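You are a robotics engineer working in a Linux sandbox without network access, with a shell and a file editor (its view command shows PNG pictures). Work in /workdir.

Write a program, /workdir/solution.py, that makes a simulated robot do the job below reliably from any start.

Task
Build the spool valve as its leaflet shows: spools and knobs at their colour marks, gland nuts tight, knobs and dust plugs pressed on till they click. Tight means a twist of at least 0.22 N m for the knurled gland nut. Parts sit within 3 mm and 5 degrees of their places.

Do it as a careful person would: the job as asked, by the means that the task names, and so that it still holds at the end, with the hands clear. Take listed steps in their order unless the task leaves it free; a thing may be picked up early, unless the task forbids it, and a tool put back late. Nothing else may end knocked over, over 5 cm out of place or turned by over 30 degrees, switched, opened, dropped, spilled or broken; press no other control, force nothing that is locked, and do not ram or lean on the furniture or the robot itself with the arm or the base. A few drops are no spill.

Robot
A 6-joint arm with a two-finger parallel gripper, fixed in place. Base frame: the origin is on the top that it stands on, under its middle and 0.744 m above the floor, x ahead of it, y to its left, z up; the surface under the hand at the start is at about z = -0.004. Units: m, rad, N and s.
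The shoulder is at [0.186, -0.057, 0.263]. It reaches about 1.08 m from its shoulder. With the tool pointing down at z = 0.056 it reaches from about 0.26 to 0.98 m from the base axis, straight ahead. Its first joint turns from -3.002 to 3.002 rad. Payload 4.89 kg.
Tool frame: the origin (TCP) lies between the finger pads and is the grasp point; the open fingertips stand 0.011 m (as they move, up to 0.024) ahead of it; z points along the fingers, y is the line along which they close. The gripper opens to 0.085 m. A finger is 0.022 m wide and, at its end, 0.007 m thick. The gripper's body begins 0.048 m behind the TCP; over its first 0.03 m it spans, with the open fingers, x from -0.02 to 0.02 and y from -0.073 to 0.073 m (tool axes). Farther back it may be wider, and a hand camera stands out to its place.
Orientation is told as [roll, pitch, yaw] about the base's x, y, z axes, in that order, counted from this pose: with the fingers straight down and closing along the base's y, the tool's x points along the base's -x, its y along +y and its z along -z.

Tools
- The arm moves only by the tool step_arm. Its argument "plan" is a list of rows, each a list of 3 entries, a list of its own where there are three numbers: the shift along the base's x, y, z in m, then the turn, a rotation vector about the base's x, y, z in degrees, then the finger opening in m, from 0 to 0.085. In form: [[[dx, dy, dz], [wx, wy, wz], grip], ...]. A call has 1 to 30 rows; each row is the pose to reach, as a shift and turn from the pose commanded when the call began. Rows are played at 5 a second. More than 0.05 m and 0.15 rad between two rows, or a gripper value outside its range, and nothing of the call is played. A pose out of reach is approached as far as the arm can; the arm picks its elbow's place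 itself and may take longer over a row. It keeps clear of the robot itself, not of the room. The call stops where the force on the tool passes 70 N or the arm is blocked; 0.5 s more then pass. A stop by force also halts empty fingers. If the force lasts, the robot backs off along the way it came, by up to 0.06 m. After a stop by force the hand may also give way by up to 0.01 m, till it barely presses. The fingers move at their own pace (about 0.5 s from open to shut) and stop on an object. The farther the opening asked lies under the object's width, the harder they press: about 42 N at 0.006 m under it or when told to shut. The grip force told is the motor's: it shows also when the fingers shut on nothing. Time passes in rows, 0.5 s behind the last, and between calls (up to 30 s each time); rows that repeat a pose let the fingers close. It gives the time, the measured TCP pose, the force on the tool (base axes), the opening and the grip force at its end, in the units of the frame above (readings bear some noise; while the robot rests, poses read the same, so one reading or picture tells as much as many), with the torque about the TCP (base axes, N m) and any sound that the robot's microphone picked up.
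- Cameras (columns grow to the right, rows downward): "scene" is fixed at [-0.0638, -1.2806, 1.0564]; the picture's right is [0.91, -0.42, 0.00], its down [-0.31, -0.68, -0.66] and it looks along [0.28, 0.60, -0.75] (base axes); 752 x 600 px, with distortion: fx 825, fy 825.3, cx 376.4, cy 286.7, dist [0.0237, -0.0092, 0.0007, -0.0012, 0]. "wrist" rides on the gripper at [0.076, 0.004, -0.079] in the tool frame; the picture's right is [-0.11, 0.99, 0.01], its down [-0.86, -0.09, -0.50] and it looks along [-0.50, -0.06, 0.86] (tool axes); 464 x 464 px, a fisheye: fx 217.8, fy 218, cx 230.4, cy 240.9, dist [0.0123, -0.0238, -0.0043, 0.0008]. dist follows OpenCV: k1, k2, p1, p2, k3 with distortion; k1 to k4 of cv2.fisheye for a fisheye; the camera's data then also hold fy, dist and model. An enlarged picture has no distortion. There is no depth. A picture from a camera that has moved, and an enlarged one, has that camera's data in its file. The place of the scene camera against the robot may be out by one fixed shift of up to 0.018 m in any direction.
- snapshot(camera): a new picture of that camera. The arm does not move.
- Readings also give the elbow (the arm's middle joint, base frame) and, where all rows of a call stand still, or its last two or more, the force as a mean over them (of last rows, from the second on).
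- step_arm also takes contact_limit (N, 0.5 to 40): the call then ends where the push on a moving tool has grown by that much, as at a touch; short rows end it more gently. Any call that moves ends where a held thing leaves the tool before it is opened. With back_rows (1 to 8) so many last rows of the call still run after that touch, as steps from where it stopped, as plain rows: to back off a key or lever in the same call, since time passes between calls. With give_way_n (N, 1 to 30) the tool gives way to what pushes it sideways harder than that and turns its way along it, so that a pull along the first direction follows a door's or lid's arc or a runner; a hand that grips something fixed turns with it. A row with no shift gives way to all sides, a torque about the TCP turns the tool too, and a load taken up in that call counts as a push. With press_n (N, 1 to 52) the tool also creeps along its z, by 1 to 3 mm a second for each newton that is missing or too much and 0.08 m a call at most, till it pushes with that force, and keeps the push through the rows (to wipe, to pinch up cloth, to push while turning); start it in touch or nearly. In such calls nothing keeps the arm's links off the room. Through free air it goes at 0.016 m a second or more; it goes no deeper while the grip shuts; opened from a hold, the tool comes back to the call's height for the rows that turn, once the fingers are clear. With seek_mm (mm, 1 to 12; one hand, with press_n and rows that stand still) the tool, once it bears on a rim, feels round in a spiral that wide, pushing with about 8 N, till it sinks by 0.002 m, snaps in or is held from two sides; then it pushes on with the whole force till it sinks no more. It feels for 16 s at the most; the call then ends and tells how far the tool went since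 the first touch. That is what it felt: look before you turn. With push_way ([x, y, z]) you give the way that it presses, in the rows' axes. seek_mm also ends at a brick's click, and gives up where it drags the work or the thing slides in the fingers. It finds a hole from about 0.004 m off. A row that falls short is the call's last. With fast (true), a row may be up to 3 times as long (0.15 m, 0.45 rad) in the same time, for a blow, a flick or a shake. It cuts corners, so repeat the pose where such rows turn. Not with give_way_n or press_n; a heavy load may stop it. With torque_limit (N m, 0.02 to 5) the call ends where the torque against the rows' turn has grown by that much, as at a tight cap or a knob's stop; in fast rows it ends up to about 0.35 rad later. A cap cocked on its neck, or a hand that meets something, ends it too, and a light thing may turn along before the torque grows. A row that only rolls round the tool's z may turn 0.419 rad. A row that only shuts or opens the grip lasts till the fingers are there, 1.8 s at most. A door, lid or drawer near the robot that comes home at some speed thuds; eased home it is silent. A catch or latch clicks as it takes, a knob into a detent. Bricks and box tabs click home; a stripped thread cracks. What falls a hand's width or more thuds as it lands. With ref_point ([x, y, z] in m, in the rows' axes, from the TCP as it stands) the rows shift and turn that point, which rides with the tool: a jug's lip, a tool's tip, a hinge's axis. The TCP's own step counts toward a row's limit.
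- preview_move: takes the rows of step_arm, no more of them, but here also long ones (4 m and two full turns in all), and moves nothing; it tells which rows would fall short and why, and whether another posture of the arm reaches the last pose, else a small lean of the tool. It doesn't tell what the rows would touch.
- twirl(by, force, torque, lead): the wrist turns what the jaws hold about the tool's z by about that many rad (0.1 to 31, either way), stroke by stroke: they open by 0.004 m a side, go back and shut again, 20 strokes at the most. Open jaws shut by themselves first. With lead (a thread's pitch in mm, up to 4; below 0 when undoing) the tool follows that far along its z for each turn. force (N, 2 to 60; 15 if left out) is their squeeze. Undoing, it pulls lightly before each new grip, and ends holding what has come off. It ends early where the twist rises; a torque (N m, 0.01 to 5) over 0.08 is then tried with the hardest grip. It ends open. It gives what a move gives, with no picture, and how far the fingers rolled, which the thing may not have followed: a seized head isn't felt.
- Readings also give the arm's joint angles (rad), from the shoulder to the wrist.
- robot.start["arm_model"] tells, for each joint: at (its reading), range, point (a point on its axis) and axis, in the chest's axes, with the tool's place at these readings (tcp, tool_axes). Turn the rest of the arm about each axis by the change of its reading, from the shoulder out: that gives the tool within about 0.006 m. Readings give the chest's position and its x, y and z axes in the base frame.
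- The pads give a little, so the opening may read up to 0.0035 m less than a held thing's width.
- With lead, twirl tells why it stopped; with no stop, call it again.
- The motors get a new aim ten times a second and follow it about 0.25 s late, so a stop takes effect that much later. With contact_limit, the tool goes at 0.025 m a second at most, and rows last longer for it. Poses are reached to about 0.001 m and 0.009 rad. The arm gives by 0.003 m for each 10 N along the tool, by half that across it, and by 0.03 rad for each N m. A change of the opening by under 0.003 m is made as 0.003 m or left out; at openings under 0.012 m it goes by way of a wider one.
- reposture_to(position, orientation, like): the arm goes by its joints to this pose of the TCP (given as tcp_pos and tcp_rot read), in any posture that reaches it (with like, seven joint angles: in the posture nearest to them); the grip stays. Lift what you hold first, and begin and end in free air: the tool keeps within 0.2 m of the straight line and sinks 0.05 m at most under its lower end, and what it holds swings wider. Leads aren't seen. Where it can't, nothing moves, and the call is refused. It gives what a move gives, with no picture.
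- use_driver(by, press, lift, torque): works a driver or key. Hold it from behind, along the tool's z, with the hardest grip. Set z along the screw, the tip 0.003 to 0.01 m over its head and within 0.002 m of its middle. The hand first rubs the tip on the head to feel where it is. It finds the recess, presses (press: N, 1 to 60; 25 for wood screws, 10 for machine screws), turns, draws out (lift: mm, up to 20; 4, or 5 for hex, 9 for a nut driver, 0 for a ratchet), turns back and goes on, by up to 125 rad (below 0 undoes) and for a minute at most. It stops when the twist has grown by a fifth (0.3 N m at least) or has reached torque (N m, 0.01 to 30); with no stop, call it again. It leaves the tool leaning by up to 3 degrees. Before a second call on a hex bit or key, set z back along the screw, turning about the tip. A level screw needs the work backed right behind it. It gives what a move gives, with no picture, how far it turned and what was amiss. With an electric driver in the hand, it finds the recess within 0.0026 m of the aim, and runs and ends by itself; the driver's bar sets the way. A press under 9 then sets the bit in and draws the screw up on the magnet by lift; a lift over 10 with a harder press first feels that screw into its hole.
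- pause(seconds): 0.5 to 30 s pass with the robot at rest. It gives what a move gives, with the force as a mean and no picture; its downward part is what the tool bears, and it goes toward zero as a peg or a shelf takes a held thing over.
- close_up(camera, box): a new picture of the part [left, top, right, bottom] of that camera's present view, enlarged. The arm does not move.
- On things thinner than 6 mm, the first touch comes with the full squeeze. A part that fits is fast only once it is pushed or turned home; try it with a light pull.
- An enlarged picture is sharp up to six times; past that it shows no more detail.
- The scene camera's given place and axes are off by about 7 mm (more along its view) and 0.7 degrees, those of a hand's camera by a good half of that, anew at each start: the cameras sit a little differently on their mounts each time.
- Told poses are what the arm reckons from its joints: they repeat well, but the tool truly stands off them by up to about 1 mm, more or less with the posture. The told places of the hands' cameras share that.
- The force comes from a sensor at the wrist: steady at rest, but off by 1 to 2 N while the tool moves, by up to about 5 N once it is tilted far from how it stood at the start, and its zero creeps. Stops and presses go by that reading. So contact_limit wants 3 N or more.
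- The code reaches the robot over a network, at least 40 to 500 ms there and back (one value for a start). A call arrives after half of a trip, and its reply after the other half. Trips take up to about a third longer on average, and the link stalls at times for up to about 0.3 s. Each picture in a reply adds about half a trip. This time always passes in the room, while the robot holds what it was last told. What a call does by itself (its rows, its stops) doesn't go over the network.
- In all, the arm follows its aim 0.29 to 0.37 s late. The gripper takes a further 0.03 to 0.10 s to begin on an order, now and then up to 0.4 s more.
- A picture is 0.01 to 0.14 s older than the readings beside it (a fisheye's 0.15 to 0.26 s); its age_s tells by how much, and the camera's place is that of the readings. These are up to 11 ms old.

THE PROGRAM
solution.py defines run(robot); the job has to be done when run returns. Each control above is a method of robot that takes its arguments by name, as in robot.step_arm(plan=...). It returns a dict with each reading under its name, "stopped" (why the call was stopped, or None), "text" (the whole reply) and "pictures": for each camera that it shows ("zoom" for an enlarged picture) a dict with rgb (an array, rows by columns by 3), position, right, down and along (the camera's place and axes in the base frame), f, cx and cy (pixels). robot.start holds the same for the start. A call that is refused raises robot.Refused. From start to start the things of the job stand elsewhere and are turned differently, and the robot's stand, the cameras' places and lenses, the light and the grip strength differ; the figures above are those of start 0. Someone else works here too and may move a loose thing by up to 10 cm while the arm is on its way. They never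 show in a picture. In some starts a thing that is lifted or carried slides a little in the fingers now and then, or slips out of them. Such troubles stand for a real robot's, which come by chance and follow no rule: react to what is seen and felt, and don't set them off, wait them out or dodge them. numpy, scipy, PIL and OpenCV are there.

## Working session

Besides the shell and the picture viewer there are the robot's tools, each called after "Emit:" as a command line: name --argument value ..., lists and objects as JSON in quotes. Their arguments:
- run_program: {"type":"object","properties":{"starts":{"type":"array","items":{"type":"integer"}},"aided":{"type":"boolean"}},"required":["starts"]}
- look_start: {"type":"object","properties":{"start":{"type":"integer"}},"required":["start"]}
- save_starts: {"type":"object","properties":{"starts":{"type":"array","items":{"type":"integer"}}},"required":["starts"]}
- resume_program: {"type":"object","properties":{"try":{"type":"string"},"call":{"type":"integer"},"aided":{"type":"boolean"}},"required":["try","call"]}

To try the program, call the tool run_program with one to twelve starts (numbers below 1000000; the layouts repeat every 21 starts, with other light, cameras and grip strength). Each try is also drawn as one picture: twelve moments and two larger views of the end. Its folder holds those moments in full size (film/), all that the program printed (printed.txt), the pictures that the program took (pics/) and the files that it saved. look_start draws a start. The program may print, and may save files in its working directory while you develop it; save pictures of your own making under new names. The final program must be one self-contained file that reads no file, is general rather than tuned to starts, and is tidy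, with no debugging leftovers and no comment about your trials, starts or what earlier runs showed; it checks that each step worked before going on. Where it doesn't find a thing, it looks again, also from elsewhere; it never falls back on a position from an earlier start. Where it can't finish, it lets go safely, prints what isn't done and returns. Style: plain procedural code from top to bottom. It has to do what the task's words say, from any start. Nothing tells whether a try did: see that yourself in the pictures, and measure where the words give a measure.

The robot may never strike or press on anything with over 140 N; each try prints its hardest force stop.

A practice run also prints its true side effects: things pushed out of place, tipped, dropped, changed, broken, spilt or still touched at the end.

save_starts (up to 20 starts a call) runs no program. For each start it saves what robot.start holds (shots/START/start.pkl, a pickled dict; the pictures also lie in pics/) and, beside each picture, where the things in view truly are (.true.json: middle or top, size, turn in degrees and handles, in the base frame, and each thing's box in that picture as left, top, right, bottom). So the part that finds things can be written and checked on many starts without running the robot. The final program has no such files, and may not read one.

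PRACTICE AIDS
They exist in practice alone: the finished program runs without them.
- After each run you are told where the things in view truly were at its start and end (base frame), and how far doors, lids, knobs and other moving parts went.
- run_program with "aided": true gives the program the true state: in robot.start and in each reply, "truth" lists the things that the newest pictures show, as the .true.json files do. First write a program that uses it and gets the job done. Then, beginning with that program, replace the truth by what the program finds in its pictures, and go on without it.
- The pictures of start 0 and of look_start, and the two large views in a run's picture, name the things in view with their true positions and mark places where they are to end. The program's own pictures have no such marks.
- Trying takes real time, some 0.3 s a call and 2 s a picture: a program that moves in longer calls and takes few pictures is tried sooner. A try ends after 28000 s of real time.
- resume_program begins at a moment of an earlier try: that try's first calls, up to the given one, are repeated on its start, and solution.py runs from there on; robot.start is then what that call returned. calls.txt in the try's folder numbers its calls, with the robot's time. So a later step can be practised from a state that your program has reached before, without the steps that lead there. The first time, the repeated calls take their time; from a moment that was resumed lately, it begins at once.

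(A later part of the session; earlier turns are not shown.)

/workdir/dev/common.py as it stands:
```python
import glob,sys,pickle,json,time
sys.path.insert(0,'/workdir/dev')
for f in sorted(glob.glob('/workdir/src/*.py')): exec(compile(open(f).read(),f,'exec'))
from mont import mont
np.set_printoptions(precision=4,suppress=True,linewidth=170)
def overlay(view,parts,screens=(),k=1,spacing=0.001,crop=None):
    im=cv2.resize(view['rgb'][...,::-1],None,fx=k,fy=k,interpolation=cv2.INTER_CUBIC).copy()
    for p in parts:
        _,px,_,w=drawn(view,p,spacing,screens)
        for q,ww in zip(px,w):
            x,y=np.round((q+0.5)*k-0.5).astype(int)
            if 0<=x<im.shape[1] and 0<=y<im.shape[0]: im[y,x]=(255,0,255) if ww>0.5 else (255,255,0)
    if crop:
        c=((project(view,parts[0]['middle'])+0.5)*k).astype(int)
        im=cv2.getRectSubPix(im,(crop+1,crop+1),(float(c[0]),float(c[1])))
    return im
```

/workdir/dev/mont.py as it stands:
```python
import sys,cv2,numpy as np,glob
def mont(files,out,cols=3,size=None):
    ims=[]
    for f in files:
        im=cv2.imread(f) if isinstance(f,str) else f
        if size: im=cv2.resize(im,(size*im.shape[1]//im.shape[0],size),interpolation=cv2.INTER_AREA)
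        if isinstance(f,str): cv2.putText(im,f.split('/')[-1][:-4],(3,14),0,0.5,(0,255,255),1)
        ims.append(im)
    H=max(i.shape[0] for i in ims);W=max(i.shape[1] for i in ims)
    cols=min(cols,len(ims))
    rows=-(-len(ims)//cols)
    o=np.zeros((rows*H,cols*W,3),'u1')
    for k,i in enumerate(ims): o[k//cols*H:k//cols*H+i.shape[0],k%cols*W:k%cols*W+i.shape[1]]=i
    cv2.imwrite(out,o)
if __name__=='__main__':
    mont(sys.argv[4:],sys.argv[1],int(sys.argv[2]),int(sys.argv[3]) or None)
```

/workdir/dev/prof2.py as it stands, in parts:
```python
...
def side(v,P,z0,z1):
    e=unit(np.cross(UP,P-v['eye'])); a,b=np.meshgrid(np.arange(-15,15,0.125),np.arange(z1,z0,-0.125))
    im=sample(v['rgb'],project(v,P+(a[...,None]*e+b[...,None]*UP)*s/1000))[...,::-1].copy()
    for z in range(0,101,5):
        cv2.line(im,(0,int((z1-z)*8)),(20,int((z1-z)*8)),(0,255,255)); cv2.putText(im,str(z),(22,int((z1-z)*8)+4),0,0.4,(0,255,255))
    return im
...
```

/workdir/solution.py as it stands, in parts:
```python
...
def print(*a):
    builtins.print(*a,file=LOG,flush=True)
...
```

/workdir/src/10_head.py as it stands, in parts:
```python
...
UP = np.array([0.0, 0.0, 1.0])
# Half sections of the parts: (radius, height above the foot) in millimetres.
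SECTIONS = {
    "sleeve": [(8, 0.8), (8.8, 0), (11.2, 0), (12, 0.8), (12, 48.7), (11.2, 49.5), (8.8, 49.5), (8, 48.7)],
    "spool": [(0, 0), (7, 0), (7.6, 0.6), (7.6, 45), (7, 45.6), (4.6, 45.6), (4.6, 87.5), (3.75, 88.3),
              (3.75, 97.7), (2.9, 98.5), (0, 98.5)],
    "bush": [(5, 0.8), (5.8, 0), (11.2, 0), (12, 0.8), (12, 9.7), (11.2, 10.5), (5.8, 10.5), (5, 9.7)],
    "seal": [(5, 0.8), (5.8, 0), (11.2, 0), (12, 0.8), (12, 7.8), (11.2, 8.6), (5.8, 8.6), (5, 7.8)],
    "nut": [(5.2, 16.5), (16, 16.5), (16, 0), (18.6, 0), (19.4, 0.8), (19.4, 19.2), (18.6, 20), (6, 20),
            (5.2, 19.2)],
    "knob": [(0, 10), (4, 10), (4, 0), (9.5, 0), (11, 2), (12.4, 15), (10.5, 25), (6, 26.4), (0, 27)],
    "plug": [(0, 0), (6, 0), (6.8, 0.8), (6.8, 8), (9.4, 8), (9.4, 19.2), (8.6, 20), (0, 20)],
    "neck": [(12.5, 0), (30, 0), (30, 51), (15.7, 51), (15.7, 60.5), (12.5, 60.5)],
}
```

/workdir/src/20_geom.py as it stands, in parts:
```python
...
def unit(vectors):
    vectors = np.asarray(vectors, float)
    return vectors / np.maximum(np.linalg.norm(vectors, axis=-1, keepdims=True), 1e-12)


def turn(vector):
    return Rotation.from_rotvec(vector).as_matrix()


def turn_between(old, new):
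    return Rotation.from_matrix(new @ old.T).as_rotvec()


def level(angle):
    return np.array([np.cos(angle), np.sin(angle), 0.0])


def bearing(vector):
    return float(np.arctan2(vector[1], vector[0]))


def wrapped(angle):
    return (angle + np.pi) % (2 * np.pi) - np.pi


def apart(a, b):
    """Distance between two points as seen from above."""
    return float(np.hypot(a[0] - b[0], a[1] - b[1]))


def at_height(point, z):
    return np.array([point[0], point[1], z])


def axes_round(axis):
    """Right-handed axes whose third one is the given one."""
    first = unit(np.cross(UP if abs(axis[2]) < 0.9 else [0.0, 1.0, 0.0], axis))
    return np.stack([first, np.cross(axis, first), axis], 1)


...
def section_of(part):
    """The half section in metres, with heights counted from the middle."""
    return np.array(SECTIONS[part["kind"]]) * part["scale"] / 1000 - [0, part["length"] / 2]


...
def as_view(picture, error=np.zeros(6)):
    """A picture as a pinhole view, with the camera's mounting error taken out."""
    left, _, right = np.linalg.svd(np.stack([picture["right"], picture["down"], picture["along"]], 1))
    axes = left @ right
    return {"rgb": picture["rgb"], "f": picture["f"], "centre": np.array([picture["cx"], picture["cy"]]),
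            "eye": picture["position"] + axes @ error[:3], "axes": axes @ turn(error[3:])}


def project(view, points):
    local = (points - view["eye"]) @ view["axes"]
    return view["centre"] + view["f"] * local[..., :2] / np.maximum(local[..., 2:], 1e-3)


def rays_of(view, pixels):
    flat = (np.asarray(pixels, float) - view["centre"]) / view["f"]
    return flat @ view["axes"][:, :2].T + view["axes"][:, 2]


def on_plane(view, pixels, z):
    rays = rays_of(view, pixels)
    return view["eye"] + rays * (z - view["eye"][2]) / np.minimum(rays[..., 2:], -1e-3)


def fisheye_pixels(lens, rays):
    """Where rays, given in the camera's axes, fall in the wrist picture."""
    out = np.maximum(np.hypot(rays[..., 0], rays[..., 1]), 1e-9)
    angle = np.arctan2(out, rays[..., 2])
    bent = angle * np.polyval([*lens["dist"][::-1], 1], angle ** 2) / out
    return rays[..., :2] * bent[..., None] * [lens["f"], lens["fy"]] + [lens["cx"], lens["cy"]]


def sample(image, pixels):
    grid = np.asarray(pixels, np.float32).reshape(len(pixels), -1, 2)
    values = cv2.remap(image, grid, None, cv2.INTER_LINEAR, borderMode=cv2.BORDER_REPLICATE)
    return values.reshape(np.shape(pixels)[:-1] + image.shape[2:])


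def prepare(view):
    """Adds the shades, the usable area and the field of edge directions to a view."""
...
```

View /workdir/v/a.png

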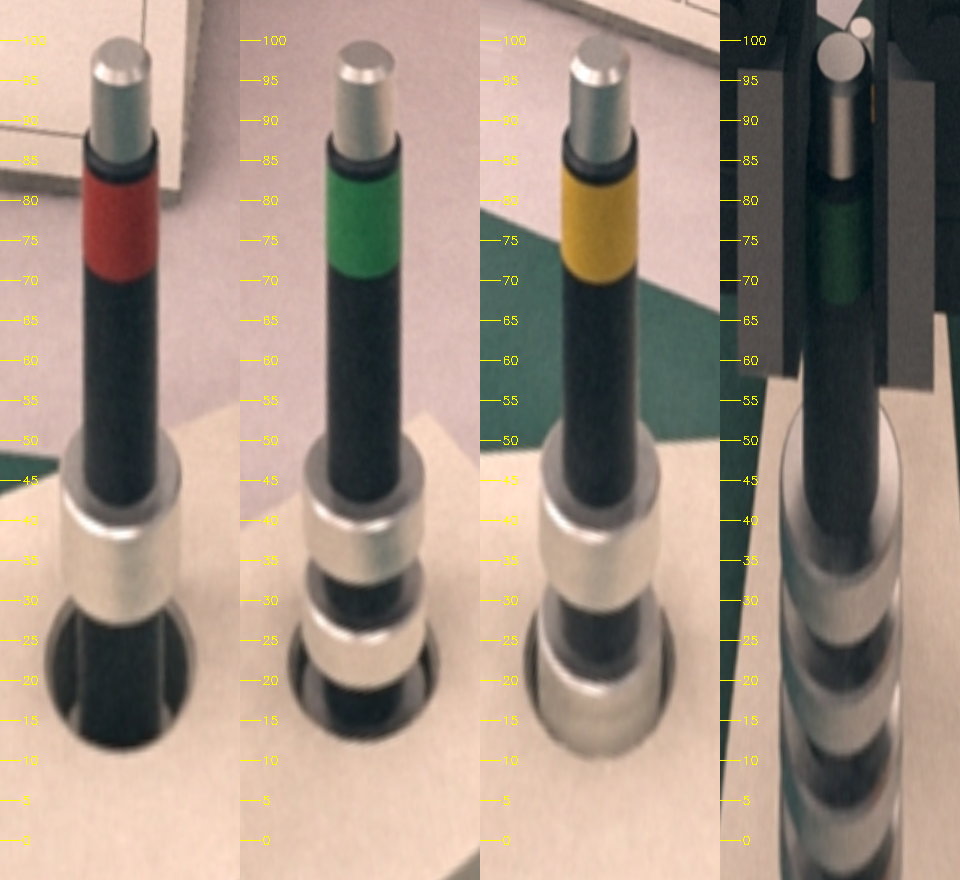

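```bash
cd /workdir; python3 - <<'E'
s=open('src/10_head.py').read()
a=s.index('SECTIONS = {')
s=s[:a]+'''SECTIONS = {
    "sleeve": [(7.9, 1), (8.9, 0), (11.5, 0), (12.4, 0.9), (12.4, 48.6), (11.5, 49.5), (8.9, 49.5), (7.9, 48.5)],
    "spool": [(0, 0), (6.8, 0), (7.6, 0.8), (7.6, 45.6), (6.9, 46.3), (4.6, 46.3), (4.6, 73.5), (4.7, 73.5),
              (4.7, 84.7), (4.6, 84.7), (4.6, 86.5), (3.75, 87.3), (3.75, 97.5), (2.8, 98.5), (0, 98.5)],
    "bush": [(5, 1), (6, 0), (11.5, 0), (12.4, 0.9), (12.4, 9.6), (11.5, 10.5), (6, 10.5), (5, 9.5)],
    "seal": [(5, 1), (6, 0), (11.6, 0), (12.45, 0.8), (12.45, 7.8), (11.6, 8.6), (6, 8.6), (5, 7.6)],
    "nut": [(5.3, 16.5), (16, 16.5), (16, 0), (19.2, 0), (19.8, 0.6), (19.8, 18.8), (18.65, 20), (6.25, 20),
            (5.3, 19)],
    "knob": [(0, 10), (4, 10), (4, 0), (9.6, 0), (11, 2), (12.55, 14.5), (11, 24.5), (5.5, 26.4), (0, 27)],
    "plug": [(0, 0), (5.5, 0), (6.35, 1), (6.35, 7.2), (9.5, 7.2), (9.5, 18.4), (8.6, 19.2), (0, 19.2)],
    "neck": [(12.8, 0), (30, 0), (30, 51), (15.7, 51), (15.7, 60.5), (12.8, 60.5)],
}

# The valve body at scale 1, from the middle colour mark: along the row, towards the necks, up.
MARK_PITCH = 0.065
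MARK_SIZE = (0.0225, 0.012)
NECK_BACK = 0.034
NECK_RISE = 0.0095
BORE_DEPTH = 0.051
BODY_HEIGHT = 0.0592
PORTS = [(-0.0325, -0.0138, 0.0), (0.0325, -0.0138, 0.0)]
HUES = {"red": 355, "yellow": 45, "green": 130}

# The arm: TCP to the wrist's middle, wrist link, sideways offset, usable span, usable roll.
TOOL_LENGTH = 0.242
WRIST_LINK = 0.1
WRIST_OFFSET = 0.134
ARM_SPAN = (0.14, 0.803)
ROLL_RANGE = 2.85
TOOL_DOWN = np.diag([-1.0, 1.0, -1.0])


class Trouble(Exception):
    """A step could not be done."""
'''
open('src/10_head.py','w').write(s)
E
cat > src/30_arm.py <<'E'


# ---------------------------------------------------------------- the arm

def tool_axes(heading, tilt=0.0):
    """Tool axes with the camera towards heading; a positive tilt raises the camera's side."""
    return turn(UP * (heading + np.pi)) @ TOOL_DOWN @ turn([0, tilt, 0])


def tool_pose(job):
    axes = Rotation.from_euler("xyz", job["now"]["tcp_rot"]).as_matrix() @ TOOL_DOWN
    return np.array(job["now"]["tcp_pos"]), axes


def tip_reach(gap):
    """How far the fingertips stand ahead of the TCP at an opening."""
    return np.sqrt(0.0575 ** 2 - (gap / 2 - 0.0057) ** 2) - 0.0332


def posture(job, pose):
    """The wrist's roll and the middles of the wrist's three housings, and whether the arm reaches the pose."""
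    position, axes = pose
    wrist = position - TOOL_LENGTH * axes[:, 2]
    out = max(apart(wrist, job["shoulder"]), WRIST_OFFSET)
    sideways = level(bearing(wrist - job["shoulder"]) + np.arccos(WRIST_OFFSET / out))
    link = unit(np.cross(axes[:, 2], sideways))
    housings = np.array([wrist, wrist - WRIST_LINK * link, wrist - WRIST_LINK * link - WRIST_OFFSET * sideways])
    roll = np.arctan2(link @ axes[:, 1], -link @ axes[:, 0])
    span = np.linalg.norm(housings[2] - job["shoulder"])
    reached = ARM_SPAN[0] < span < ARM_SPAN[1] and out > 0.2 and abs(sideways @ axes[:, 2]) < 0.85
    return roll, housings, reached and abs(roll) < ROLL_RANGE


def reaches(job, pose):
    return posture(job, pose)[2]


def take_reply(job, reply):
    job["now"] = reply
    job["heard"] += [line for line in reply["text"].splitlines() if line.startswith("heard")]
    return reply


def play(job, poses, grip=None, **options):
    """Runs the tool through the poses; tells why it stopped early, or None."""
    job["grip"] = job["grip"] if grip is None else float(np.clip(grip, 0, 0.085))
    size = 30 if options else 20
    for first in range(0, len(poses), size):
        chunk = poses[first:first + size]
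        position, axes = job["aim"]
        plan = [[(p - position).tolist(), np.degrees(turn_between(axes, a)).tolist(), job["grip"]] for p, a in chunk]
        stopped = take_reply(job, job["robot"].step_arm(plan=plan, **options))["stopped"]
        # Rows count from the commanded pose, which is not told: it is tracked, and drawn to the readings.
        (position, axes), (now, now_axes) = chunk[-1], tool_pose(job)
        if stopped or np.linalg.norm(now - position) > 0.002:
            job["aim"] = (now, now_axes)
        else:
            job["aim"] = (position + 0.3 * (now - position), turn(0.3 * turn_between(axes, now_axes)) @ axes)
        if stopped:
            return stopped
    return None


def line(job, start, end, step=0.04):
    """Poses from start to end; the wrist rolls the way that its range allows."""
    leans = [Rotation.align_vectors(axes[:, 2], -UP)[0].as_rotvec() for _, axes in (start, end)]
    first, last = (bearing(turn(-lean) @ axes[:, 0]) for lean, (_, axes) in zip(leans, (start, end)))
    swing = wrapped(bearing(end[0] - job["shoulder"]) - bearing(start[0] - job["shoulder"]))
    rough = swing + posture(job, start)[0] - posture(job, end)[0]
    spin = rough + wrapped(last - first - rough)
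    angle = abs(spin) + np.linalg.norm(leans[1] - leans[0])
    count = int(max(1, np.ceil(np.linalg.norm(end[0] - start[0]) / step), np.ceil(angle / 0.13)))
    return [(start[0] + (end[0] - start[0]) * k, turn(leans[0] + (leans[1] - leans[0]) * k) @ tool_axes(first + spin * k))
            for k in np.arange(1, count + 1) / count]


def move(job, position, axes=None, step=0.03, rest=0, grip=None):
    end = (position, job["aim"][1] if axes is None else axes)
    return play(job, line(job, job["aim"], end, step) + [end] * rest, grip)


def set_grip(job, opening):
    play(job, [job["aim"]] * 3, opening)


def feel_down(job, z, limit=6.0, step=0.003):
    """Lowers the TCP to z, but stops at a touch; tells whether there was one."""
    position, axes = job["aim"]
    return bool(play(job, line(job, job["aim"], (at_height(position, z), axes), step), contact_limit=limit))


# ---------------------------------------------------------------- keeping clear

def new_box(middle, axes, half):
    return {"middle": np.array(middle, float), "axes": axes, "half": np.array(half, float)}


def skin(thing):
    """Points on the surface of a part or a box."""
    if "half" in thing:
        grid = np.stack(np.meshgrid(*(np.linspace(-1, 1, int(h / 0.003) + 2) for h in thing["half"])), -1)
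        return thing["middle"] + (grid[np.abs(grid).max(-1) > 0.999] * thing["half"]) @ thing["axes"].T
    section = section_of(thing)
    heights = np.linspace(-0.499, 0.499, int(thing["length"] / 0.006) + 2) * thing["length"]
    spans = list(zip(section, np.roll(section, -1, 0)))
    radii = [max(max(a[0], b[0]) for a, b in spans if a[1] <= z <= b[1]) for z in heights]
    ring = np.array([level(angle) for angle in np.linspace(0, 2 * np.pi, 20, endpoint=False)])
    points = np.concatenate([r * ring + z * UP for r, z in zip(radii, heights)])
    return thing["middle"] + points @ axes_round(thing["axis"]).T


def surroundings(job, but=()):
    """Points on all that is known to stand on the bench."""
    things = [t for t in job["loose"] + job["fitted"] + job["boxes"] if not any(t is other for other in but)]
    return np.concatenate([job["clutter"], *map(skin, things)])


def hand_boxes(gap):
    """One half of the hand as boxes in tool axes: their lower and upper corners."""
    tip, pad = tip_reach(gap), gap / 2
    return np.array([
        [(-0.011, pad, tip - 0.038), (0.011, pad + 0.008, tip)],
        [(-0.008, pad, tip - 0.04), (0.008, pad + 0.015, tip - 0.016)],
        [(-0.02, pad, tip - 0.05), (0.02, pad + 0.02, tip - 0.036)],
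        [(-0.014, pad, tip - 0.06), (0.014, pad + 0.034, tip - 0.041)],
        [(-0.02, pad, tip - 0.078), (0.02, pad / 2 + 0.053, tip - 0.058)],
        [(-0.02, 0, -0.095), (0.02, pad / 4 + 0.064, -0.048)],
        [(-0.065, 0, -0.13), (0.0, 0.022, -0.077)],
        [(0.0, 0, -0.125), (0.08, 0.012, -0.088)],
        [(0.062, 0, -0.115), (0.106, 0.024, -0.07)]])


def clearance(job, pose, gap, points):
    """The least room that the hand and the wrist have at a pose."""
    position, axes = pose
    local = (points - position) @ axes
    local[:, 1] = np.abs(local[:, 1])
    local = local[(local[:, 0] ** 2 + local[:, 1] ** 2 < 0.15 ** 2) & (local[:, 2] < 0.08)]
    boxes, housings = hand_boxes(gap), posture(job, pose)[1]
    rooms = [0.05, housings[:, 2].min() - 0.07 - job["table"]]
    for low, high in boxes[2:]:
        corners = np.array(list(itertools.product((low[0], high[0]), (-high[1], high[1]), (low[2], high[2]))))
        rooms.append(position[2] + (corners @ axes[2]).min() - job["table"])
    if len(local):
        beyond = np.maximum(boxes[:, None, 0] - local, local - boxes[:, None, 1])
        rooms.append((np.linalg.norm(np.maximum(beyond, 0), axis=2) + np.minimum(beyond.max(2), 0)).min())
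        rooms.append(np.maximum(np.hypot(local[:, 0], local[:, 1]) - 0.043, local[:, 2] + 0.072).min())
    high = points[points[:, 2] > housings[:, 2].min() - 0.12]
    if len(high):
        rooms.append(np.linalg.norm(high - housings[:, None], axis=2).min() - 0.075)
    return float(min(rooms))


def travel(job, position, axes, grip=None, rest=2):
    """Goes up, over all that is in the way, and down to a pose."""
    points, start = surroundings(job), job["aim"]
    gap = max(job["now"]["finger_gap"], grip or 0)
    held = job["held"]
    hang = max(0.025, np.linalg.norm(held["middle"]) + held["length"] / 2 + 0.005) if held else 0.025
    height = max(min(start[0][2], position[2]), job["table"] + 0.065 + hang)
    for pose in line(job, start, (position, axes), 0.02)[::2] + [(position, axes)]:
        under = points[np.linalg.norm(points[:, :2] - pose[0][:2], axis=1) < 0.03 + hang, 2]
        height = max(height, under.max(initial=-1) + hang + 0.012)
        while height < job["table"] + 0.4 and clearance(job, (at_height(pose[0], height), pose[1]), gap, points) < 0.015:
            height += 0.01
    corners = [start, (at_height(start[0], max(height, start[0][2])), start[1]),
               (at_height(position, max(height, position[2])), axes), (position, axes)]
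    poses = [pose for a, b in zip(corners, corners[1:]) for pose in line(job, a, b, 0.03 if held else 0.04)]
    return play(job, poses + [(position, axes)] * rest, grip)


# ---------------------------------------------------------------- looking

def camera_over(job, point, heading):
    """The pose, within reach, that brings the wrist camera nearest to a point."""
    inward = unit(at_height(job["shoulder"] - point, 0))
    inward *= 1 if apart(point, job["shoulder"]) > 0.5 else -1
    for shift, swing in itertools.product(np.arange(0, 0.8, 0.02), (0, 0.4, -0.4)):
        axes = tool_axes(heading + swing)
        position = point + shift * inward - axes @ job["mount"][0]
        if reaches(job, (position, axes)):
            return position, axes
    raise Trouble("no pose to look from is within reach")


def close_picture(job, point, radius):
    """An enlarged wrist picture of what lies within radius of a point."""
    position, axes = tool_pose(job)
    ray = ((point - position) @ axes - job["mount"][0]) @ job["mount"][1]
    size = np.array(job["lens"]["rgb"].shape[1::-1])
    middle = np.clip(fisheye_pixels(job["lens"], ray), 0.1 * size, 0.9 * size)
    half = max(30, job["lens"]["f"] * np.arctan(radius / np.linalg.norm(ray)))
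    box = np.r_[np.maximum(middle - half, 0), np.minimum(middle + half, size)]
    return job["robot"].close_up(camera="wrist", box=[int(edge) for edge in box])["pictures"]["zoom"]


def close_view(job, point, radius):
    """The same as a view; it also holds the tool's pose and the fingers that may hide things."""
    picture = close_picture(job, point, radius)
    told, view = as_view(picture), prepare(as_view(picture, job["error"]))
    axes = told["axes"] @ job["mount"][1].T
    position = told["eye"] - axes @ job["mount"][0]
    view["tool"] = (position, axes)
    view["screens"] = [new_box(position + axes @ ((low + high) / 2 * [1, side, 1]), axes, (high - low) / 2 + 0.0005)
                       for low, high in hand_boxes(job["now"]["finger_gap"])[:3] for side in (-1, 1)]
    return view


def straighten(job, picture, across):
    """A fisheye picture redrawn as seen straight down, its rows along across; the hand is left out."""
    lens = as_view(picture, job["error"])
    down = unit(np.cross(-UP, across))
    view = {"picture": picture, "eye": lens["eye"], "f": 260.0, "centre": np.array([359.5, 359.5]),
            "axes": np.stack([across, down, np.cross(across, down)], 1)}
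    rays = rays_of(view, np.dstack(np.meshgrid(np.arange(720), np.arange(720)))) @ lens["axes"]
    pixels = fisheye_pixels(picture, rays)
    in_tool, size = rays @ job["mount"][1].T, np.array(picture["rgb"].shape[1::-1])
    view["rgb"] = sample(picture["rgb"], pixels)
    view["usable"] = np.uint8((in_tool[..., 0] > -0.6 * in_tool[..., 2])
                              & (np.linalg.norm(pixels - size / 2, axis=2) < 0.46 * size.min()))
    return view


def wide_view(job):
    return straighten(job, job["robot"].snapshot(camera="wrist")["pictures"]["wrist"], level(0))


def tint(rgb):
    """Hue in degrees and saturation of colours."""
    rgb = np.asarray(rgb, np.float32)
    hsv = cv2.cvtColor(rgb.reshape(1, -1, 3), cv2.COLOR_RGB2HSV).reshape(rgb.shape)
    return hsv[..., 0], hsv[..., 1]


def hue_gap(a, b):
    return np.abs((a - b + 180) % 360 - 180)


def name_colours(hues):
    """The three colour names in the order that suits three hues best, and the worst mismatch."""
    order = min(itertools.permutations(HUES), key=lambda names: sum(hue_gap(HUES[n], h) ** 2 for n, h in zip(names, hues)))
    return order, max(hue_gap(HUES[n], h) for n, h in zip(order, hues))


# ---------------------------------------------------------------- the valve body

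def colour_patches(view, z):
    """Coloured patches of a mark's size on a grey face at height z: middle, hue, the grey round them."""
    rgb = cv2.GaussianBlur(view["rgb"].astype(np.float32), (0, 0), 0.7)
    light = rgb.min(2)
    pale = (light > np.percentile(light, 60)) & (rgb.max(2) < 250)
    white = np.median(rgb[pale] / light[pale, None], 0) if pale.any() else np.ones(3)
    count, labels, stats, _ = cv2.connectedComponentsWithStats(np.uint8(tint(rgb / white)[1] > 0.3), connectivity=4)
    patches = []
    for k in 1 + np.flatnonzero(stats[1:, 4] > 20):
        x, y, w, h = stats[k, :4]
        if min(x, y) < 6 or x + w > rgb.shape[1] - 6 or y + h > rgb.shape[0] - 6:
            continue
        window = np.s_[y - 6:y + h + 6, x - 6:x + w + 6]
        mask, colours = labels[window] == k, rgb[window]
        points = on_plane(view, np.dstack(np.mgrid[window][::-1]), z)
        sides = np.sqrt(12 * np.abs(np.linalg.eigvalsh(np.cov(points[mask][:, :2].T))))[::-1] / MARK_SIZE
        if sides.min() < 0.7 or sides.max() > 1.45:
            continue
        beyond = distance_transform_edt(~mask)
        colour, grey = np.median(colours[mask], 0), np.median(colours[(beyond > 2) & (beyond < 5)], 0)
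        share = (colours - grey) @ (colour - grey) / max(np.sum((colour - grey) ** 2), 1)
        area = np.clip(2 * share - 0.5, 0, 1) * (beyond < 3) * ((points - view["eye"]) @ view["axes"][:, 2]) ** 3
        if area.sum() > 0:
            patches.append({"middle": np.tensordot(area, points, 2) / area.sum(),
                            "hue": float(tint(colour / (grey + 1))[0]), "grey": grey})
    return patches


def find_marks(view, z):
    """The body's three colour marks, from left to right with the necks behind them; or None."""
    best, found = 0.75, None
    for trio in itertools.permutations(colour_patches(view, z), 3):
        left, middle, right = (patch["middle"] for patch in trio)
        scale = apart(left, right) / (2 * MARK_PITCH)
        if not 0.8 < scale < 1.2 or apart(middle, (left + right) / 2) > 0.004:
            continue
        colours, mismatch = name_colours([patch["hue"] for patch in trio])
        bores = np.array([left, middle, right]) + np.cross(UP, unit(right - left)) * NECK_BACK * scale + UP * NECK_RISE
        spots = bores[:, None] + [0.008 * level(angle) for angle in range(6)]
        shade = np.median(sample(view["rgb"], project(view, spots))) / np.mean([patch["grey"] for patch in trio])
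        if mismatch < 40 and shade < best:
            best, found = shade, [dict(patch, colour=colour) for patch, colour in zip(trio, colours)]
    return found


def find_body(job):
    """The colour marks as the wrist camera sees them from high above."""
    scene, top = as_view(job["robot"].start["pictures"]["scene"]), job["table"] + BODY_HEIGHT
    marks = find_marks(scene, top)
    centre = on_plane(scene, scene["centre"], top)
    places = ([marks[1]["middle"]] if marks else []) + [centre] + [centre + 0.2 * level(angle) for angle in range(6)]
    for place in places:
        heading = bearing(job["shoulder"] - place)
        travel(job, *camera_over(job, at_height(place, job["table"] + 0.4), heading), grip=0.085)
        marks = find_marks(as_view(close_picture(job, place, 0.16)), top) or find_marks(wide_view(job), top)
        if marks:
            return marks
        marks = find_marks(as_view(job["robot"].snapshot(camera="scene")["pictures"]["scene"]), top)
        if marks and len(places) < 11:
            places.insert(next(k for k, other in enumerate(places) if other is place) + 1, marks[1]["middle"])
    raise Trouble("the valve body was not found")


def fit_camera(sightings, marks):
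    """The wrist camera's mounting error and the marks' places that explain all sightings best."""
    def misses(x):
        seen = [project(as_view(picture, x[:6]), x[6:].reshape(3, 3)) - pixels for picture, pixels in sightings]
        return np.r_[np.ravel(seen), x[:3] * 40, x[3:6] * 20]

    result = least_squares(misses, np.r_[np.zeros(6), np.ravel(marks)], loss="soft_l1", f_scale=0.5, x_scale=1e-3)
    return result.x[:6], result.x[6:].reshape(3, 3), float(np.std(result.fun))


def on_body(job, along, back, up):
    return job["origin"] + job["axes"] @ [along, back, up] * job["scale"]


def measure_body(job):
    """Places the body and calibrates the wrist camera on its marks; a touch settles the height."""
    found = find_body(job)
    job["colours"] = [mark["colour"] for mark in found]
    marks, sightings, greys = np.array([mark["middle"] for mark in found]), [], []
    home = bearing(job["shoulder"] - marks[1]) - 0.25
    for swing, height in ((0, 0.2), (2.3, 0.2), (2.3, 0.08), (1.15, 0.08), (0, 0.08), (-1.15, 0.08), (-2.3, 0.08),
                          (-2.3, 0.17), (-0.8, 0.13)):
        travel(job, marks[1] + UP * height - 0.03 * level(home + swing), tool_axes(home + swing), rest=4)
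        picture = close_picture(job, marks[1], 0.095)
        view = as_view(picture, job["error"])
        found = find_marks(view, marks[1, 2])
        if found:
            sightings.append((picture, project(view, np.array([mark["middle"] for mark in found]))))
            greys += [mark["grey"] / mark["grey"].mean() for mark in found]
        if len(sightings) >= 2:
            job["error"], marks, miss = fit_camera(sightings, marks)
    if len(sightings) < 6 or miss > 1.0:
        raise Trouble("the wrist camera could not be calibrated on the colour marks")
    along = level(bearing(marks[2] - marks[0]))
    job.update(origin=marks.mean(0), axes=np.stack([along, np.cross(UP, along), UP], 1), white=np.median(greys, 0),
               scale=apart(marks[0], marks[2]) / (2 * MARK_PITCH), front=bearing(along) - np.pi / 2)
    spot = on_body(job, 0, -0.01, 0) + UP * tip_reach(0)
    travel(job, spot + UP * 0.025, tool_axes(job["front"]), grip=0)
    if not feel_down(job, spot[2] - 0.02, 4, 0.0016):
        raise Trouble("the top of the body was not felt")
    rise = tool_pose(job)[0][2] - spot[2]
    job["origin"] = job["origin"] + UP * rise
    job["error"][:3] -= job["mount"][1][2] * rise
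    job["table"] = on_body(job, 0, 0, -BODY_HEIGHT)[2]
    job["boxes"] = [new_box(on_body(job, 0, 0.0167, -BODY_HEIGHT / 2), job["axes"],
                            np.array([0.1, 0.0475, BODY_HEIGHT / 2]) * job["scale"])]
    for end, back in itertools.product((-0.108, 0.108), (-0.0118, 0.0452)):
        job["boxes"].append(new_box(on_body(job, end, back, 0.002 - BODY_HEIGHT), job["axes"], [0.008, 0.009, 0.002]))
E
cat > dev/wrap.py <<'E'


# ======== practice wrapper ========
import pickle as _pk, time as _tm, traceback as _tb, os as _os, sys as _sys
_LOG=open('log.txt','w')
_N=[0]
def _fmt(x):
    if isinstance(x,np.ndarray): return str(np.round(x,4).tolist())
    if isinstance(x,(float,np.floating)): return '%.4g'%x
    if isinstance(x,dict) and 'kind' in x: return '<%s %s %s ax%s %s>'%(x['kind'],x['colour'] or '',_fmt(x['middle']),np.round(x['axis'],3).tolist(),' '.join('%s=%s'%(k,_fmt(x[k])) for k in ('fit','score','hue','sat','paint') if k in x))
    if isinstance(x,(list,tuple)): return '['+', '.join(map(_fmt,x))+']'
    return str(x)
def dbg(*a):
    print('#%d'%_N[0],*map(_fmt,a),file=_LOG,flush=True)
class _Proxy:
    def __init__(s,robot): s._r=robot; s.Refused=robot.Refused; s.start=robot.start; s._rec=[s._strip(robot.start)]
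    def _strip(s,r): return {k:({c:{a:b for a,b in p.items() if a!='rgb'} for c,p in v.items()} if k=='pictures' else v) for k,v in r.items()}
    def __getattr__(s,name):
        def f(**kw):
            t=_tm.time(); r=getattr(s._r,name)(**kw); _N[0]+=1
            s._rec.append(dict(s._strip(r),_call=name,_kw=kw))
            st=[x.name for x in _tb.extract_stack()[:-1]]; st=[x for x in st[st.index('run')+2:] if x not in('play','close_picture')]
            if 'tcp_pos' in r:
                skip=('clock','tcp_','ft_force','wrist_t','finger_gap','grasp_f','joint','elbow','chest','mean force')
                ex=[l.replace("the force on the tool changed by as much as was asked; the commanded pose now lies on the row's line, as far along as the tool got",'CONTACT') for l in r['text'].split('\n') if not l.startswith(skip)]
                print('  %d'%_N[0],'/'.join(st[-3:]),{k:(len(v) if k=='plan' else v) for k,v in kw.items()},'t',r['clock'],r['tcp_pos'],r['tcp_rot'],'F',r.get('mean force',r['ft_force']),'Tz',r['wrist_torque'][2],'g',r['finger_gap'],r['grasp_force'],ex or '',file=_LOG,flush=True)
            else: print('  %d'%_N[0],'/'.join(st[-3:]),name,file=_LOG,flush=True)
            if 'truth' in r: _TRUTH[:]=r['truth']
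            return r
        return f
_TRUTH=[]
_run=run
def run(robot):
    p=_Proxy(robot); t=_tm.time(); c=_tm.process_time()
    try: _run(p)
    except BaseException:
        dbg(_tb.format_exc()); raise
    finally:
        dbg('real',_tm.time()-t,'cpu',_tm.process_time()-c); _pk.dump(p._rec,open('rec.pkl','wb'))
E
cat > dev/survey_main.py <<'E'

def new_job(robot):
    job = {"robot": robot, "now": robot.start, "grip": 0.085, "error": np.zeros(6), "table": 0.0, "held": None,
           "lens": robot.start["pictures"]["wrist"], "heard": [], "loose": [], "fitted": [], "boxes": [],
           "clutter": np.zeros((0, 3))}
    job["aim"] = position, axes = tool_pose(job)
    wrist = as_view(job["lens"])
    job["mount"] = ((wrist["eye"] - position) @ axes, axes.T @ wrist["axes"])
    job["shoulder"] = np.add(robot.start["chest position"], robot.start["arm_model"]["point"][0])
    return job

def run(robot):
    job=new_job(robot)
    dbg(_os.path.exists('/workdir/dev/h0.npy'),_os.getcwd())
    measure_body(job)
    dbg('CAL',job['error'],job['origin'],job['scale'],job['table'],job['white'],job['colours'])
    pics=[]
    for back,alongs in ((-0.09,np.arange(-0.3,0.43,0.12)),(0.085,np.arange(0.42,-0.31,-0.12))):
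        for a in alongs:
            travel(job,*camera_over(job,at_height(on_body(job,a,back,0),job['table']+0.27),job['front']),rest=3)
            pics.append(wide_view(job)['picture'])
            dbg('roll',posture(job,tool_pose(job))[0],job['now']['joint angles'])
    _pk.dump((pics,{k:v for k,v in job.items() if k!='robot'}),open('survey.pkl','wb'))
E
cat src/*.py dev/survey_main.py dev/wrap.py > solution.py; python3 -m py_compile solution.py
```

```text
(no output)
```

Emit:
run_program --starts '[1,8]' --aided true

```text
start 1: the program crashed; ended at 38 s after 21 calls; force stops 0; side effects: none; picture: runs/008_start1/film.png
truly, at the start (base frame, m): steel sleeve middle [0.466, -0.657, 0.023], turned 84.0 degrees; brass guide bush middle [0.432, -0.696, 0.003], turned -118.0 degrees; seal ring middle [0.397, -0.595, 0.002], turned -96.0 degrees; red-banded spool middle [0.383, -0.328, 0.053], turned -88.0 degrees; steel sleeve middle [0.453, -0.328, 0.023], turned -35.0 degrees; brass guide bush middle [0.445, -0.621, 0.003], turned -56.0 degrees; seal ring middle [0.372, -0.439, 0.002], turned 171.0 degrees; yellow-banded spool middle [0.4, -0.278, 0.053], turned 161.0 degrees; steel sleeve middle [0.3, -0.348, 0.023], turned 11.0 degrees; brass guide bush middle [0.399, -0.554, 0.003], turned 1.0 degrees; seal ring middle [0.217, -0.583, 0.002], turned -111.0 degrees; green-banded spool middle [0.366, -0.378, 0.053], turned -68.0 degrees; knurled gland nut middle [0.169, -0.865, 0.008], turned 134.0 degrees; red knob middle [0.201, -0.766, 0.011], turned -74.0 degrees; knurled gland nut middle [0.184, -0.674, 0.008], turned 89.0 degrees; yellow knob middle [0.376, -0.859, 0.011], turned 117.0 degrees
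truly, at the end (base frame, m): steel sleeve middle [0.466, -0.657, 0.023], turned 84.0 degrees; brass guide bush middle [0.432, -0.696, 0.003], turned -118.0 degrees; seal ring middle [0.397, -0.595, 0.002], turned -96.0 degrees; red-banded spool middle [0.383, -0.328, 0.053], turned -88.0 degrees; steel sleeve middle [0.453, -0.328, 0.023], turned -35.0 degrees; brass guide bush middle [0.445, -0.621, 0.003], turned -56.0 degrees; seal ring middle [0.372, -0.439, 0.002], turned 171.0 degrees; yellow-banded spool middle [0.4, -0.278, 0.053], turned 161.0 degrees; steel sleeve middle [0.3, -0.348, 0.023], turned 11.0 degrees; brass guide bush middle [0.399, -0.554, 0.003], turned 1.0 degrees; seal ring middle [0.217, -0.583, 0.002], turned -111.0 degrees; green-banded spool middle [0.366, -0.378, 0.053], turned -68.0 degrees; knurled gland nut middle [0.169, -0.865, 0.008], turned 134.0 degrees; red knob middle [0.201, -0.766, 0.011], turned -74.0 degrees; knurled gland nut middle [0.184, -0.674, 0.008], turned 89.0 degrees; yellow knob middle [0.376, -0.859, 0.011], turned 117.0 degrees
Traceback (most recent call last):
  File "solution.py", line 702, in run
    try: _run(p)
         ~~~~^^^
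  File "solution.py", line 659, in run
    measure_body(job)
    ~~~~~~~~~~~~^^^^^
  File "solution.py", line 629, in measure_body
    raise Trouble("the wrist camera could not be calibrated on the colour marks")
<run_path>.Trouble: the wrist camera could not be calibrated on the colour marks

start 8: the program ran to its end; ended at 89 s after 52 calls; force stops 0; side effects: none; picture: runs/008_start8/film.png
truly, at the start (base frame, m): steel sleeve middle [0.792, -0.246, 0.017], turned 125.0 degrees; brass guide bush middle [0.47, -0.04, -0.003], turned 15.0 degrees; seal ring middle [0.697, -0.131, -0.004], turned 16.0 degrees; red-banded spool middle [0.513, 0.019, 0.047], turned 66.0 degrees; steel sleeve middle [0.474, -0.194, 0.017], turned -147.0 degrees; brass guide bush middle [0.778, -0.536, -0.003], turned 136.0 degrees; seal ring middle [0.871, -0.332, -0.004], turned -93.0 degrees; yellow-banded spool middle [0.595, -0.05, 0.047], turned -121.0 degrees; steel sleeve middle [0.389, -0.114, 0.017], turned 164.0 degrees; brass guide bush middle [0.427, -0.134, -0.003], turned -54.0 degrees; seal ring middle [0.642, -0.34, -0.004], turned 155.0 degrees; green-banded spool middle [0.554, -0.015, 0.047], turned -72.0 degrees; knurled gland nut middle [0.529, -0.273, 0.002], turned -32.0 degrees; red knob middle [0.769, -0.337, 0.005], turned 17.0 degrees; knurled gland nut middle [0.841, -0.485, 0.002], turned 43.0 degrees; yellow knob middle [0.631, -0.433, 0.005], turned 134.0 degrees
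truly, at the end (base frame, m): steel sleeve middle [0.792, -0.246, 0.017], turned 125.0 degrees; brass guide bush middle [0.47, -0.04, -0.003], turned 15.0 degrees; seal ring middle [0.697, -0.131, -0.004], turned 16.0 degrees; red-banded spool middle [0.513, 0.019, 0.047], turned 66.0 degrees; steel sleeve middle [0.474, -0.194, 0.017], turned -147.0 degrees; brass guide bush middle [0.778, -0.536, -0.003], turned 136.0 degrees; seal ring middle [0.871, -0.332, -0.004], turned -93.0 degrees; yellow-banded spool middle [0.595, -0.05, 0.047], turned -121.0 degrees; steel sleeve middle [0.389, -0.114, 0.017], turned 164.0 degrees; brass guide bush middle [0.427, -0.134, -0.003], turned -54.0 degrees; seal ring middle [0.642, -0.34, -0.004], turned 155.0 degrees; green-banded spool middle [0.554, -0.015, 0.047], turned -72.0 degrees; knurled gland nut middle [0.529, -0.273, 0.002], turned -32.0 degrees; red knob middle [0.769, -0.337, 0.005], turned 17.0 degrees; knurled gland nut middle [0.841, -0.485, 0.002], turned 43.0 degrees; yellow knob middle [0.631, -0.433, 0.005], turned 134.0 degrees
```

```bash
cd /workdir; grep '^#' runs/008_start8/log.txt | head -6; grep '^#' runs/008_start8/log.txt | tail -1; cat >> dev/common.py <<'E'
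def load(run):
    d=glob.glob(f'/workdir/runs/{run}*')[0]
    rec=pickle.load(open(d+'/rec.pkl','rb'))
    return d,rec
def pic(d,rec,i):
    name,p=next(iter(rec[i]['pictures'].items()))
    return dict(p,rgb=cv2.imread(f'{d}/pics/{i:03d}_{name}.png')[...,::-1].copy())
E
cat > dev/t2.py <<'E'
from common import *
d,rec=load('008_start1')
ims=[]
for i,r in enumerate(rec):
    if r['pictures']:
        v=as_view(pic(d,rec,i)); ps=colour_patches(v,0.059)
        print(i,[(p['middle'][:2],round(p['hue'])) for p in ps],find_marks(v,0.059) is not None); ims.append(v['rgb'][...,::-1])
mont(ims[1:],'/workdir/v/a.png',5,300)
E
cd dev; python3 t2.py | cut -c1-250
```

```text
#0 True /workdir/runs/008_start8
#24 CAL [-0.0021, -0.0007, 0.0066, 0.0062, 0.0042, 0.006] [0.6558, -0.232, 0.0511] 1.016 -0.009084 [1.0187000036239624, 1.016800045967102, 0.965499997138977] [red, yellow, green]
#26 roll -1.262 [-0.443, -0.106, 0, 2.429, 2.32, 1.571, -1.262]
#28 roll -1.342 [-0.524, 0.141, 0, 2.173, 2.311, 1.571, -1.344]
#30 roll -1.391 [-0.572, 0.367, 0, 1.868, 2.232, 1.571, -1.393]
#32 roll -1.425 [-0.606, 0.593, 0, 1.503, 2.094, 1.571, -1.424]
#52 real 72.96 cpu 1.771
0 [(array([ 0.4053, -0.3062]), 0), (array([ 0.6316, -0.3883]), 196), (array([ 0.3584, -0.5105]), 19), (array([-0.2723, -0.3299]), 191), (array([ 0.3592, -0.5359]), 198), (array([ 0.3214, -0.5487]), 4), (array([ 0.3608, -0.6011]), 203), (array([ 0.323
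2 [(array([ 0.3076, -0.5415]), 5), (array([ 0.3423, -0.5365]), 202), (array([ 0.3099, -0.607 ]), 45), (array([ 0.312 , -0.6724]), 144), (array([ 0.3479, -0.6749]), 206), (array([ 0.5961, -0.575 ]), 354), (array([ 0.5892, -0.6082]), 45)] True[ WARN:0@0.440] global loadsave.cpp:275 findDecoder imread_('/workdir/runs/008_start1/pics/004_zoom.png'): can't open/read file: check file path/integrity
Traceback (most recent call last):
  File "/workdir/dev/t2.py", line 6, in <module>
    v=as_view(pic(d,rec,i)); ps=colour_patches(v,0.059)
              ~~~^^^^^^^^^
  File "/workdir/dev/common.py", line 23, in pic
    return dict(p,rgb=cv2.imread(f'{d}/pics/{i:03d}_{name}.png')[...,::-1].copy())
                      ~~~~~~~~~~~~~~~~~~~~~~~~~~~~~~~~~~~~~~~~~~^^^^^^^^^^
TypeError: 'NoneType' object is not subscriptable
```

View /workdir/v/a.png

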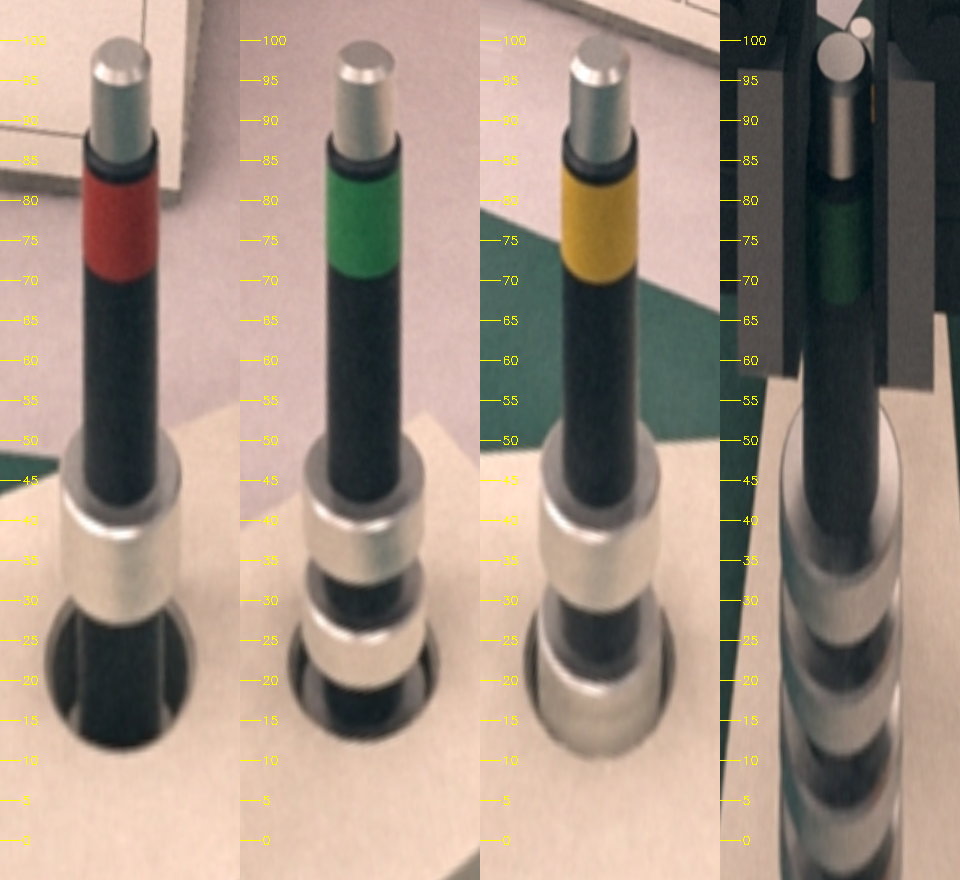

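```bash
cd /workdir; ls runs/008_start1/pics runs/008_start8/pics | tr '\n' ' ' | cut -c1-900; df -h /workdir /tmp | tail -2; du -sh runs; head -8 runs/008_start1/log.txt | cut -c1-200; head -8 runs/008_start1/calls.txt
```

```text
runs/008_start1/pics: 000_scene.json 000_scene.png 000_wrist.json 000_wrist.png 002_zoom.json 002_zoom.png 005_zoom.json 005_zoom.png 009_zoom.json 009_zoom.png 011_zoom.json 011_zoom.png 014_zoom.json 014_zoom.png 016_zoom.json 016_zoom.png 019_zoom.json 019_zoom.png 021_zoom.json 021_zoom.png 024_zoom.json 024_zoom.png 026_zoom.json 026_zoom.png  runs/008_start8/pics: 000_scene.json 000_scene.png 000_wrist.json 000_wrist.png 002_zoom.json 002_zoom.png 005_zoom.json 005_zoom.png 009_zoom.json 009_zoom.png 011_zoom.json 011_zoom.png 014_zoom.json 014_zoom.png 016_zoom.json 016_zoom.png 019_zoom.json 019_zoom.png 021_zoom.json 021_zoom.png 024_zoom.json 024_zoom.png 026_zoom.json 026_zoom.png 033_wrist.json 033_wrist.png 036_wrist.json 036_wrist.png 038_wrist.json 038_wrist.png 041_wrist.json 041_wrist.png 043_wrist.json 043_wrist.png 046_wrist.json 046_wrist.png 048_wrist.json 048_wrist.
/dev/vda        252G  1.7G   80G   2% /
/dev/vda        252G  1.7G   80G   2% /
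265M	runs
#0 True /workdir/runs/008_start1
  1 measure_body/find_body/travel {'plan': 13} t 3.4 [0.3594, -0.6831, 0.3203] [0.0, 0.004, -1.166] F [0.31, -0.36, 0.06] Tz -0.03 g 0.0852 0.1 
  2 measure_body/find_body close_up
  3 measure_body/travel {'plan': 9} t 6.0 [0.3139, -0.6364, 0.2593] [0.0, 0.0, -1.431] F [-0.12, -0.44, -0.35] Tz -0.01 g 0.0852 0.1 
  4 measure_body close_up
  5 measure_body/travel {'plan': 20} t 10.9 [0.3289, -0.584, 0.2589] [-0.002, -0.002, 0.871] F [-0.3, -0.5, -0.2] Tz -0.02 g 0.0852 0.1 
  6 measure_body/travel {'plan': 4} t 12.4 [0.3288, -0.5841, 0.2589] [-0.002, -0.002, 0.869] F [-0.15, -0.35, -0.41] Tz -0.02 g 0.0852 0.3 
  7 measure_body close_up
1 3.4 s step_arm
2 3.5 s close_up
3 6.0 s step_arm
4 6.1 s close_up
5 10.9 s step_arm
6 12.4 s step_arm
7 12.5 s close_up
8 15.0 s step_arm
```

```bash
cd /workdir; python3 - <<'E'
s=open('dev/common.py').read()
s=s[:s.index('def load(run)')]+'''def load(run):
    d=glob.glob(f'/workdir/runs/{run}')[0]
    rec=pickle.load(open(d+'/rec.pkl','rb'))
    files=sorted(glob.glob(d+'/pics/*.png'),key=lambda f:int(f.split('/')[-1].split('_')[0]))
    files=[f for f in files if not f.split('/')[-1].startswith('000_')]
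    rec[0].setdefault('_file',d+'/pics/000_scene.png')
    todo=[r for r in rec[1:] if r['pictures'] and '_file' not in r]
    for r,f in zip(todo,files[-len(todo):]): r['_file']=f
    return d,rec
def pic(d,rec,i):
    name,p=next(iter(rec[i]['pictures'].items()))
    return dict(p,rgb=cv2.imread(rec[i]['_file'])[...,::-1].copy())
'''
open('dev/common.py','w').write(s)
E
cd dev; python3 t2.py | sed 's/array//g' | cut -c1-250
```

```text
0 [(([ 0.4053, -0.3062]), 0), (([ 0.6316, -0.3883]), 196), (([ 0.3584, -0.5105]), 19), (([-0.2723, -0.3299]), 191), (([ 0.3592, -0.5359]), 198), (([ 0.3214, -0.5487]), 4), (([ 0.3608, -0.6011]), 203), (([ 0.3234, -0.6123]), 45), (([ 0.3254, -0.6762])
2 [(([ 0.3076, -0.5415]), 5), (([ 0.3423, -0.5365]), 202), (([ 0.3099, -0.607 ]), 45), (([ 0.312 , -0.6724]), 144), (([ 0.3479, -0.6749]), 206), (([ 0.5961, -0.575 ]), 354), (([ 0.5892, -0.6082]), 45)] True
4 [(([ 0.3077, -0.5409]), 5), (([ 0.3818, -0.5557]), 21), (([ 0.3814, -0.5905]), 14), (([ 0.3099, -0.6064]), 45), (([ 0.3122, -0.6721]), 145), (([ 0.3455, -0.6705]), 198)] True
7 [(([ 0.3181, -0.6706]), 145), (([ 0.3159, -0.605 ]), 45), (([ 0.3511, -0.6014]), 199), (([ 0.3136, -0.5393]), 5), (([ 0.3861, -0.6031]), 14), (([ 0.3862, -0.5678]), 22), (([ 0.3473, -0.5358]), 204)] True
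9 [(([ 0.3181, -0.6706]), 145), (([ 0.3551, -0.6709]), 201), (([ 0.3158, -0.6049]), 46), (([ 0.3524, -0.6025]), 207), (([ 0.3136, -0.5392]), 5), (([ 0.3849, -0.6033]), 14), (([ 0.385 , -0.5689]), 21), (([ 0.3488, -0.5348]), 202)] True
11 [(([ 0.3108, -0.5421]), 5), (([ 0.3131, -0.6077]), 44), (([ 0.3468, -0.5394]), 203), (([ 0.3154, -0.6733]), 145), (([ 0.3486, -0.6065]), 203), (([ 0.3806, -0.5632]), 22), (([ 0.3511, -0.6745]), 203)] True
13 [(([ 0.3075, -0.5409]), 4), (([ 0.3456, -0.5369]), 201), (([ 0.3804, -0.5555]), 22), (([ 0.3804, -0.5896]), 14), (([ 0.3097, -0.6066]), 45), (([ 0.3465, -0.6081]), 201), (([ 0.3119, -0.6723]), 145), (([ 0.3465, -0.6744]), 202)] True
15 [(([ 0.3415, -0.5303]), 201), (([ 0.3073, -0.5375]), 5), (([ 0.3095, -0.6032]), 47), (([ 0.3456, -0.6701]), 199), (([ 0.3118, -0.6688]), 145)] True
17 [(([ 0.3147, -0.6668]), 145), (([ 0.3123, -0.601 ]), 46), (([ 0.3437, -0.5319]), 202), (([ 0.3101, -0.5352]), 5)] True
19 [(([ 0.3146, -0.6665]), 144), (([ 0.3124, -0.6009]), 46), (([ 0.3434, -0.5303]), 200), (([ 0.3102, -0.5353]), 5)] True
21 [(([ 0.3066, -0.5384]), 5), (([ 0.3089, -0.604 ]), 46), (([ 0.345, -0.671]), 199), (([ 0.3111, -0.6697]), 145)] True
```

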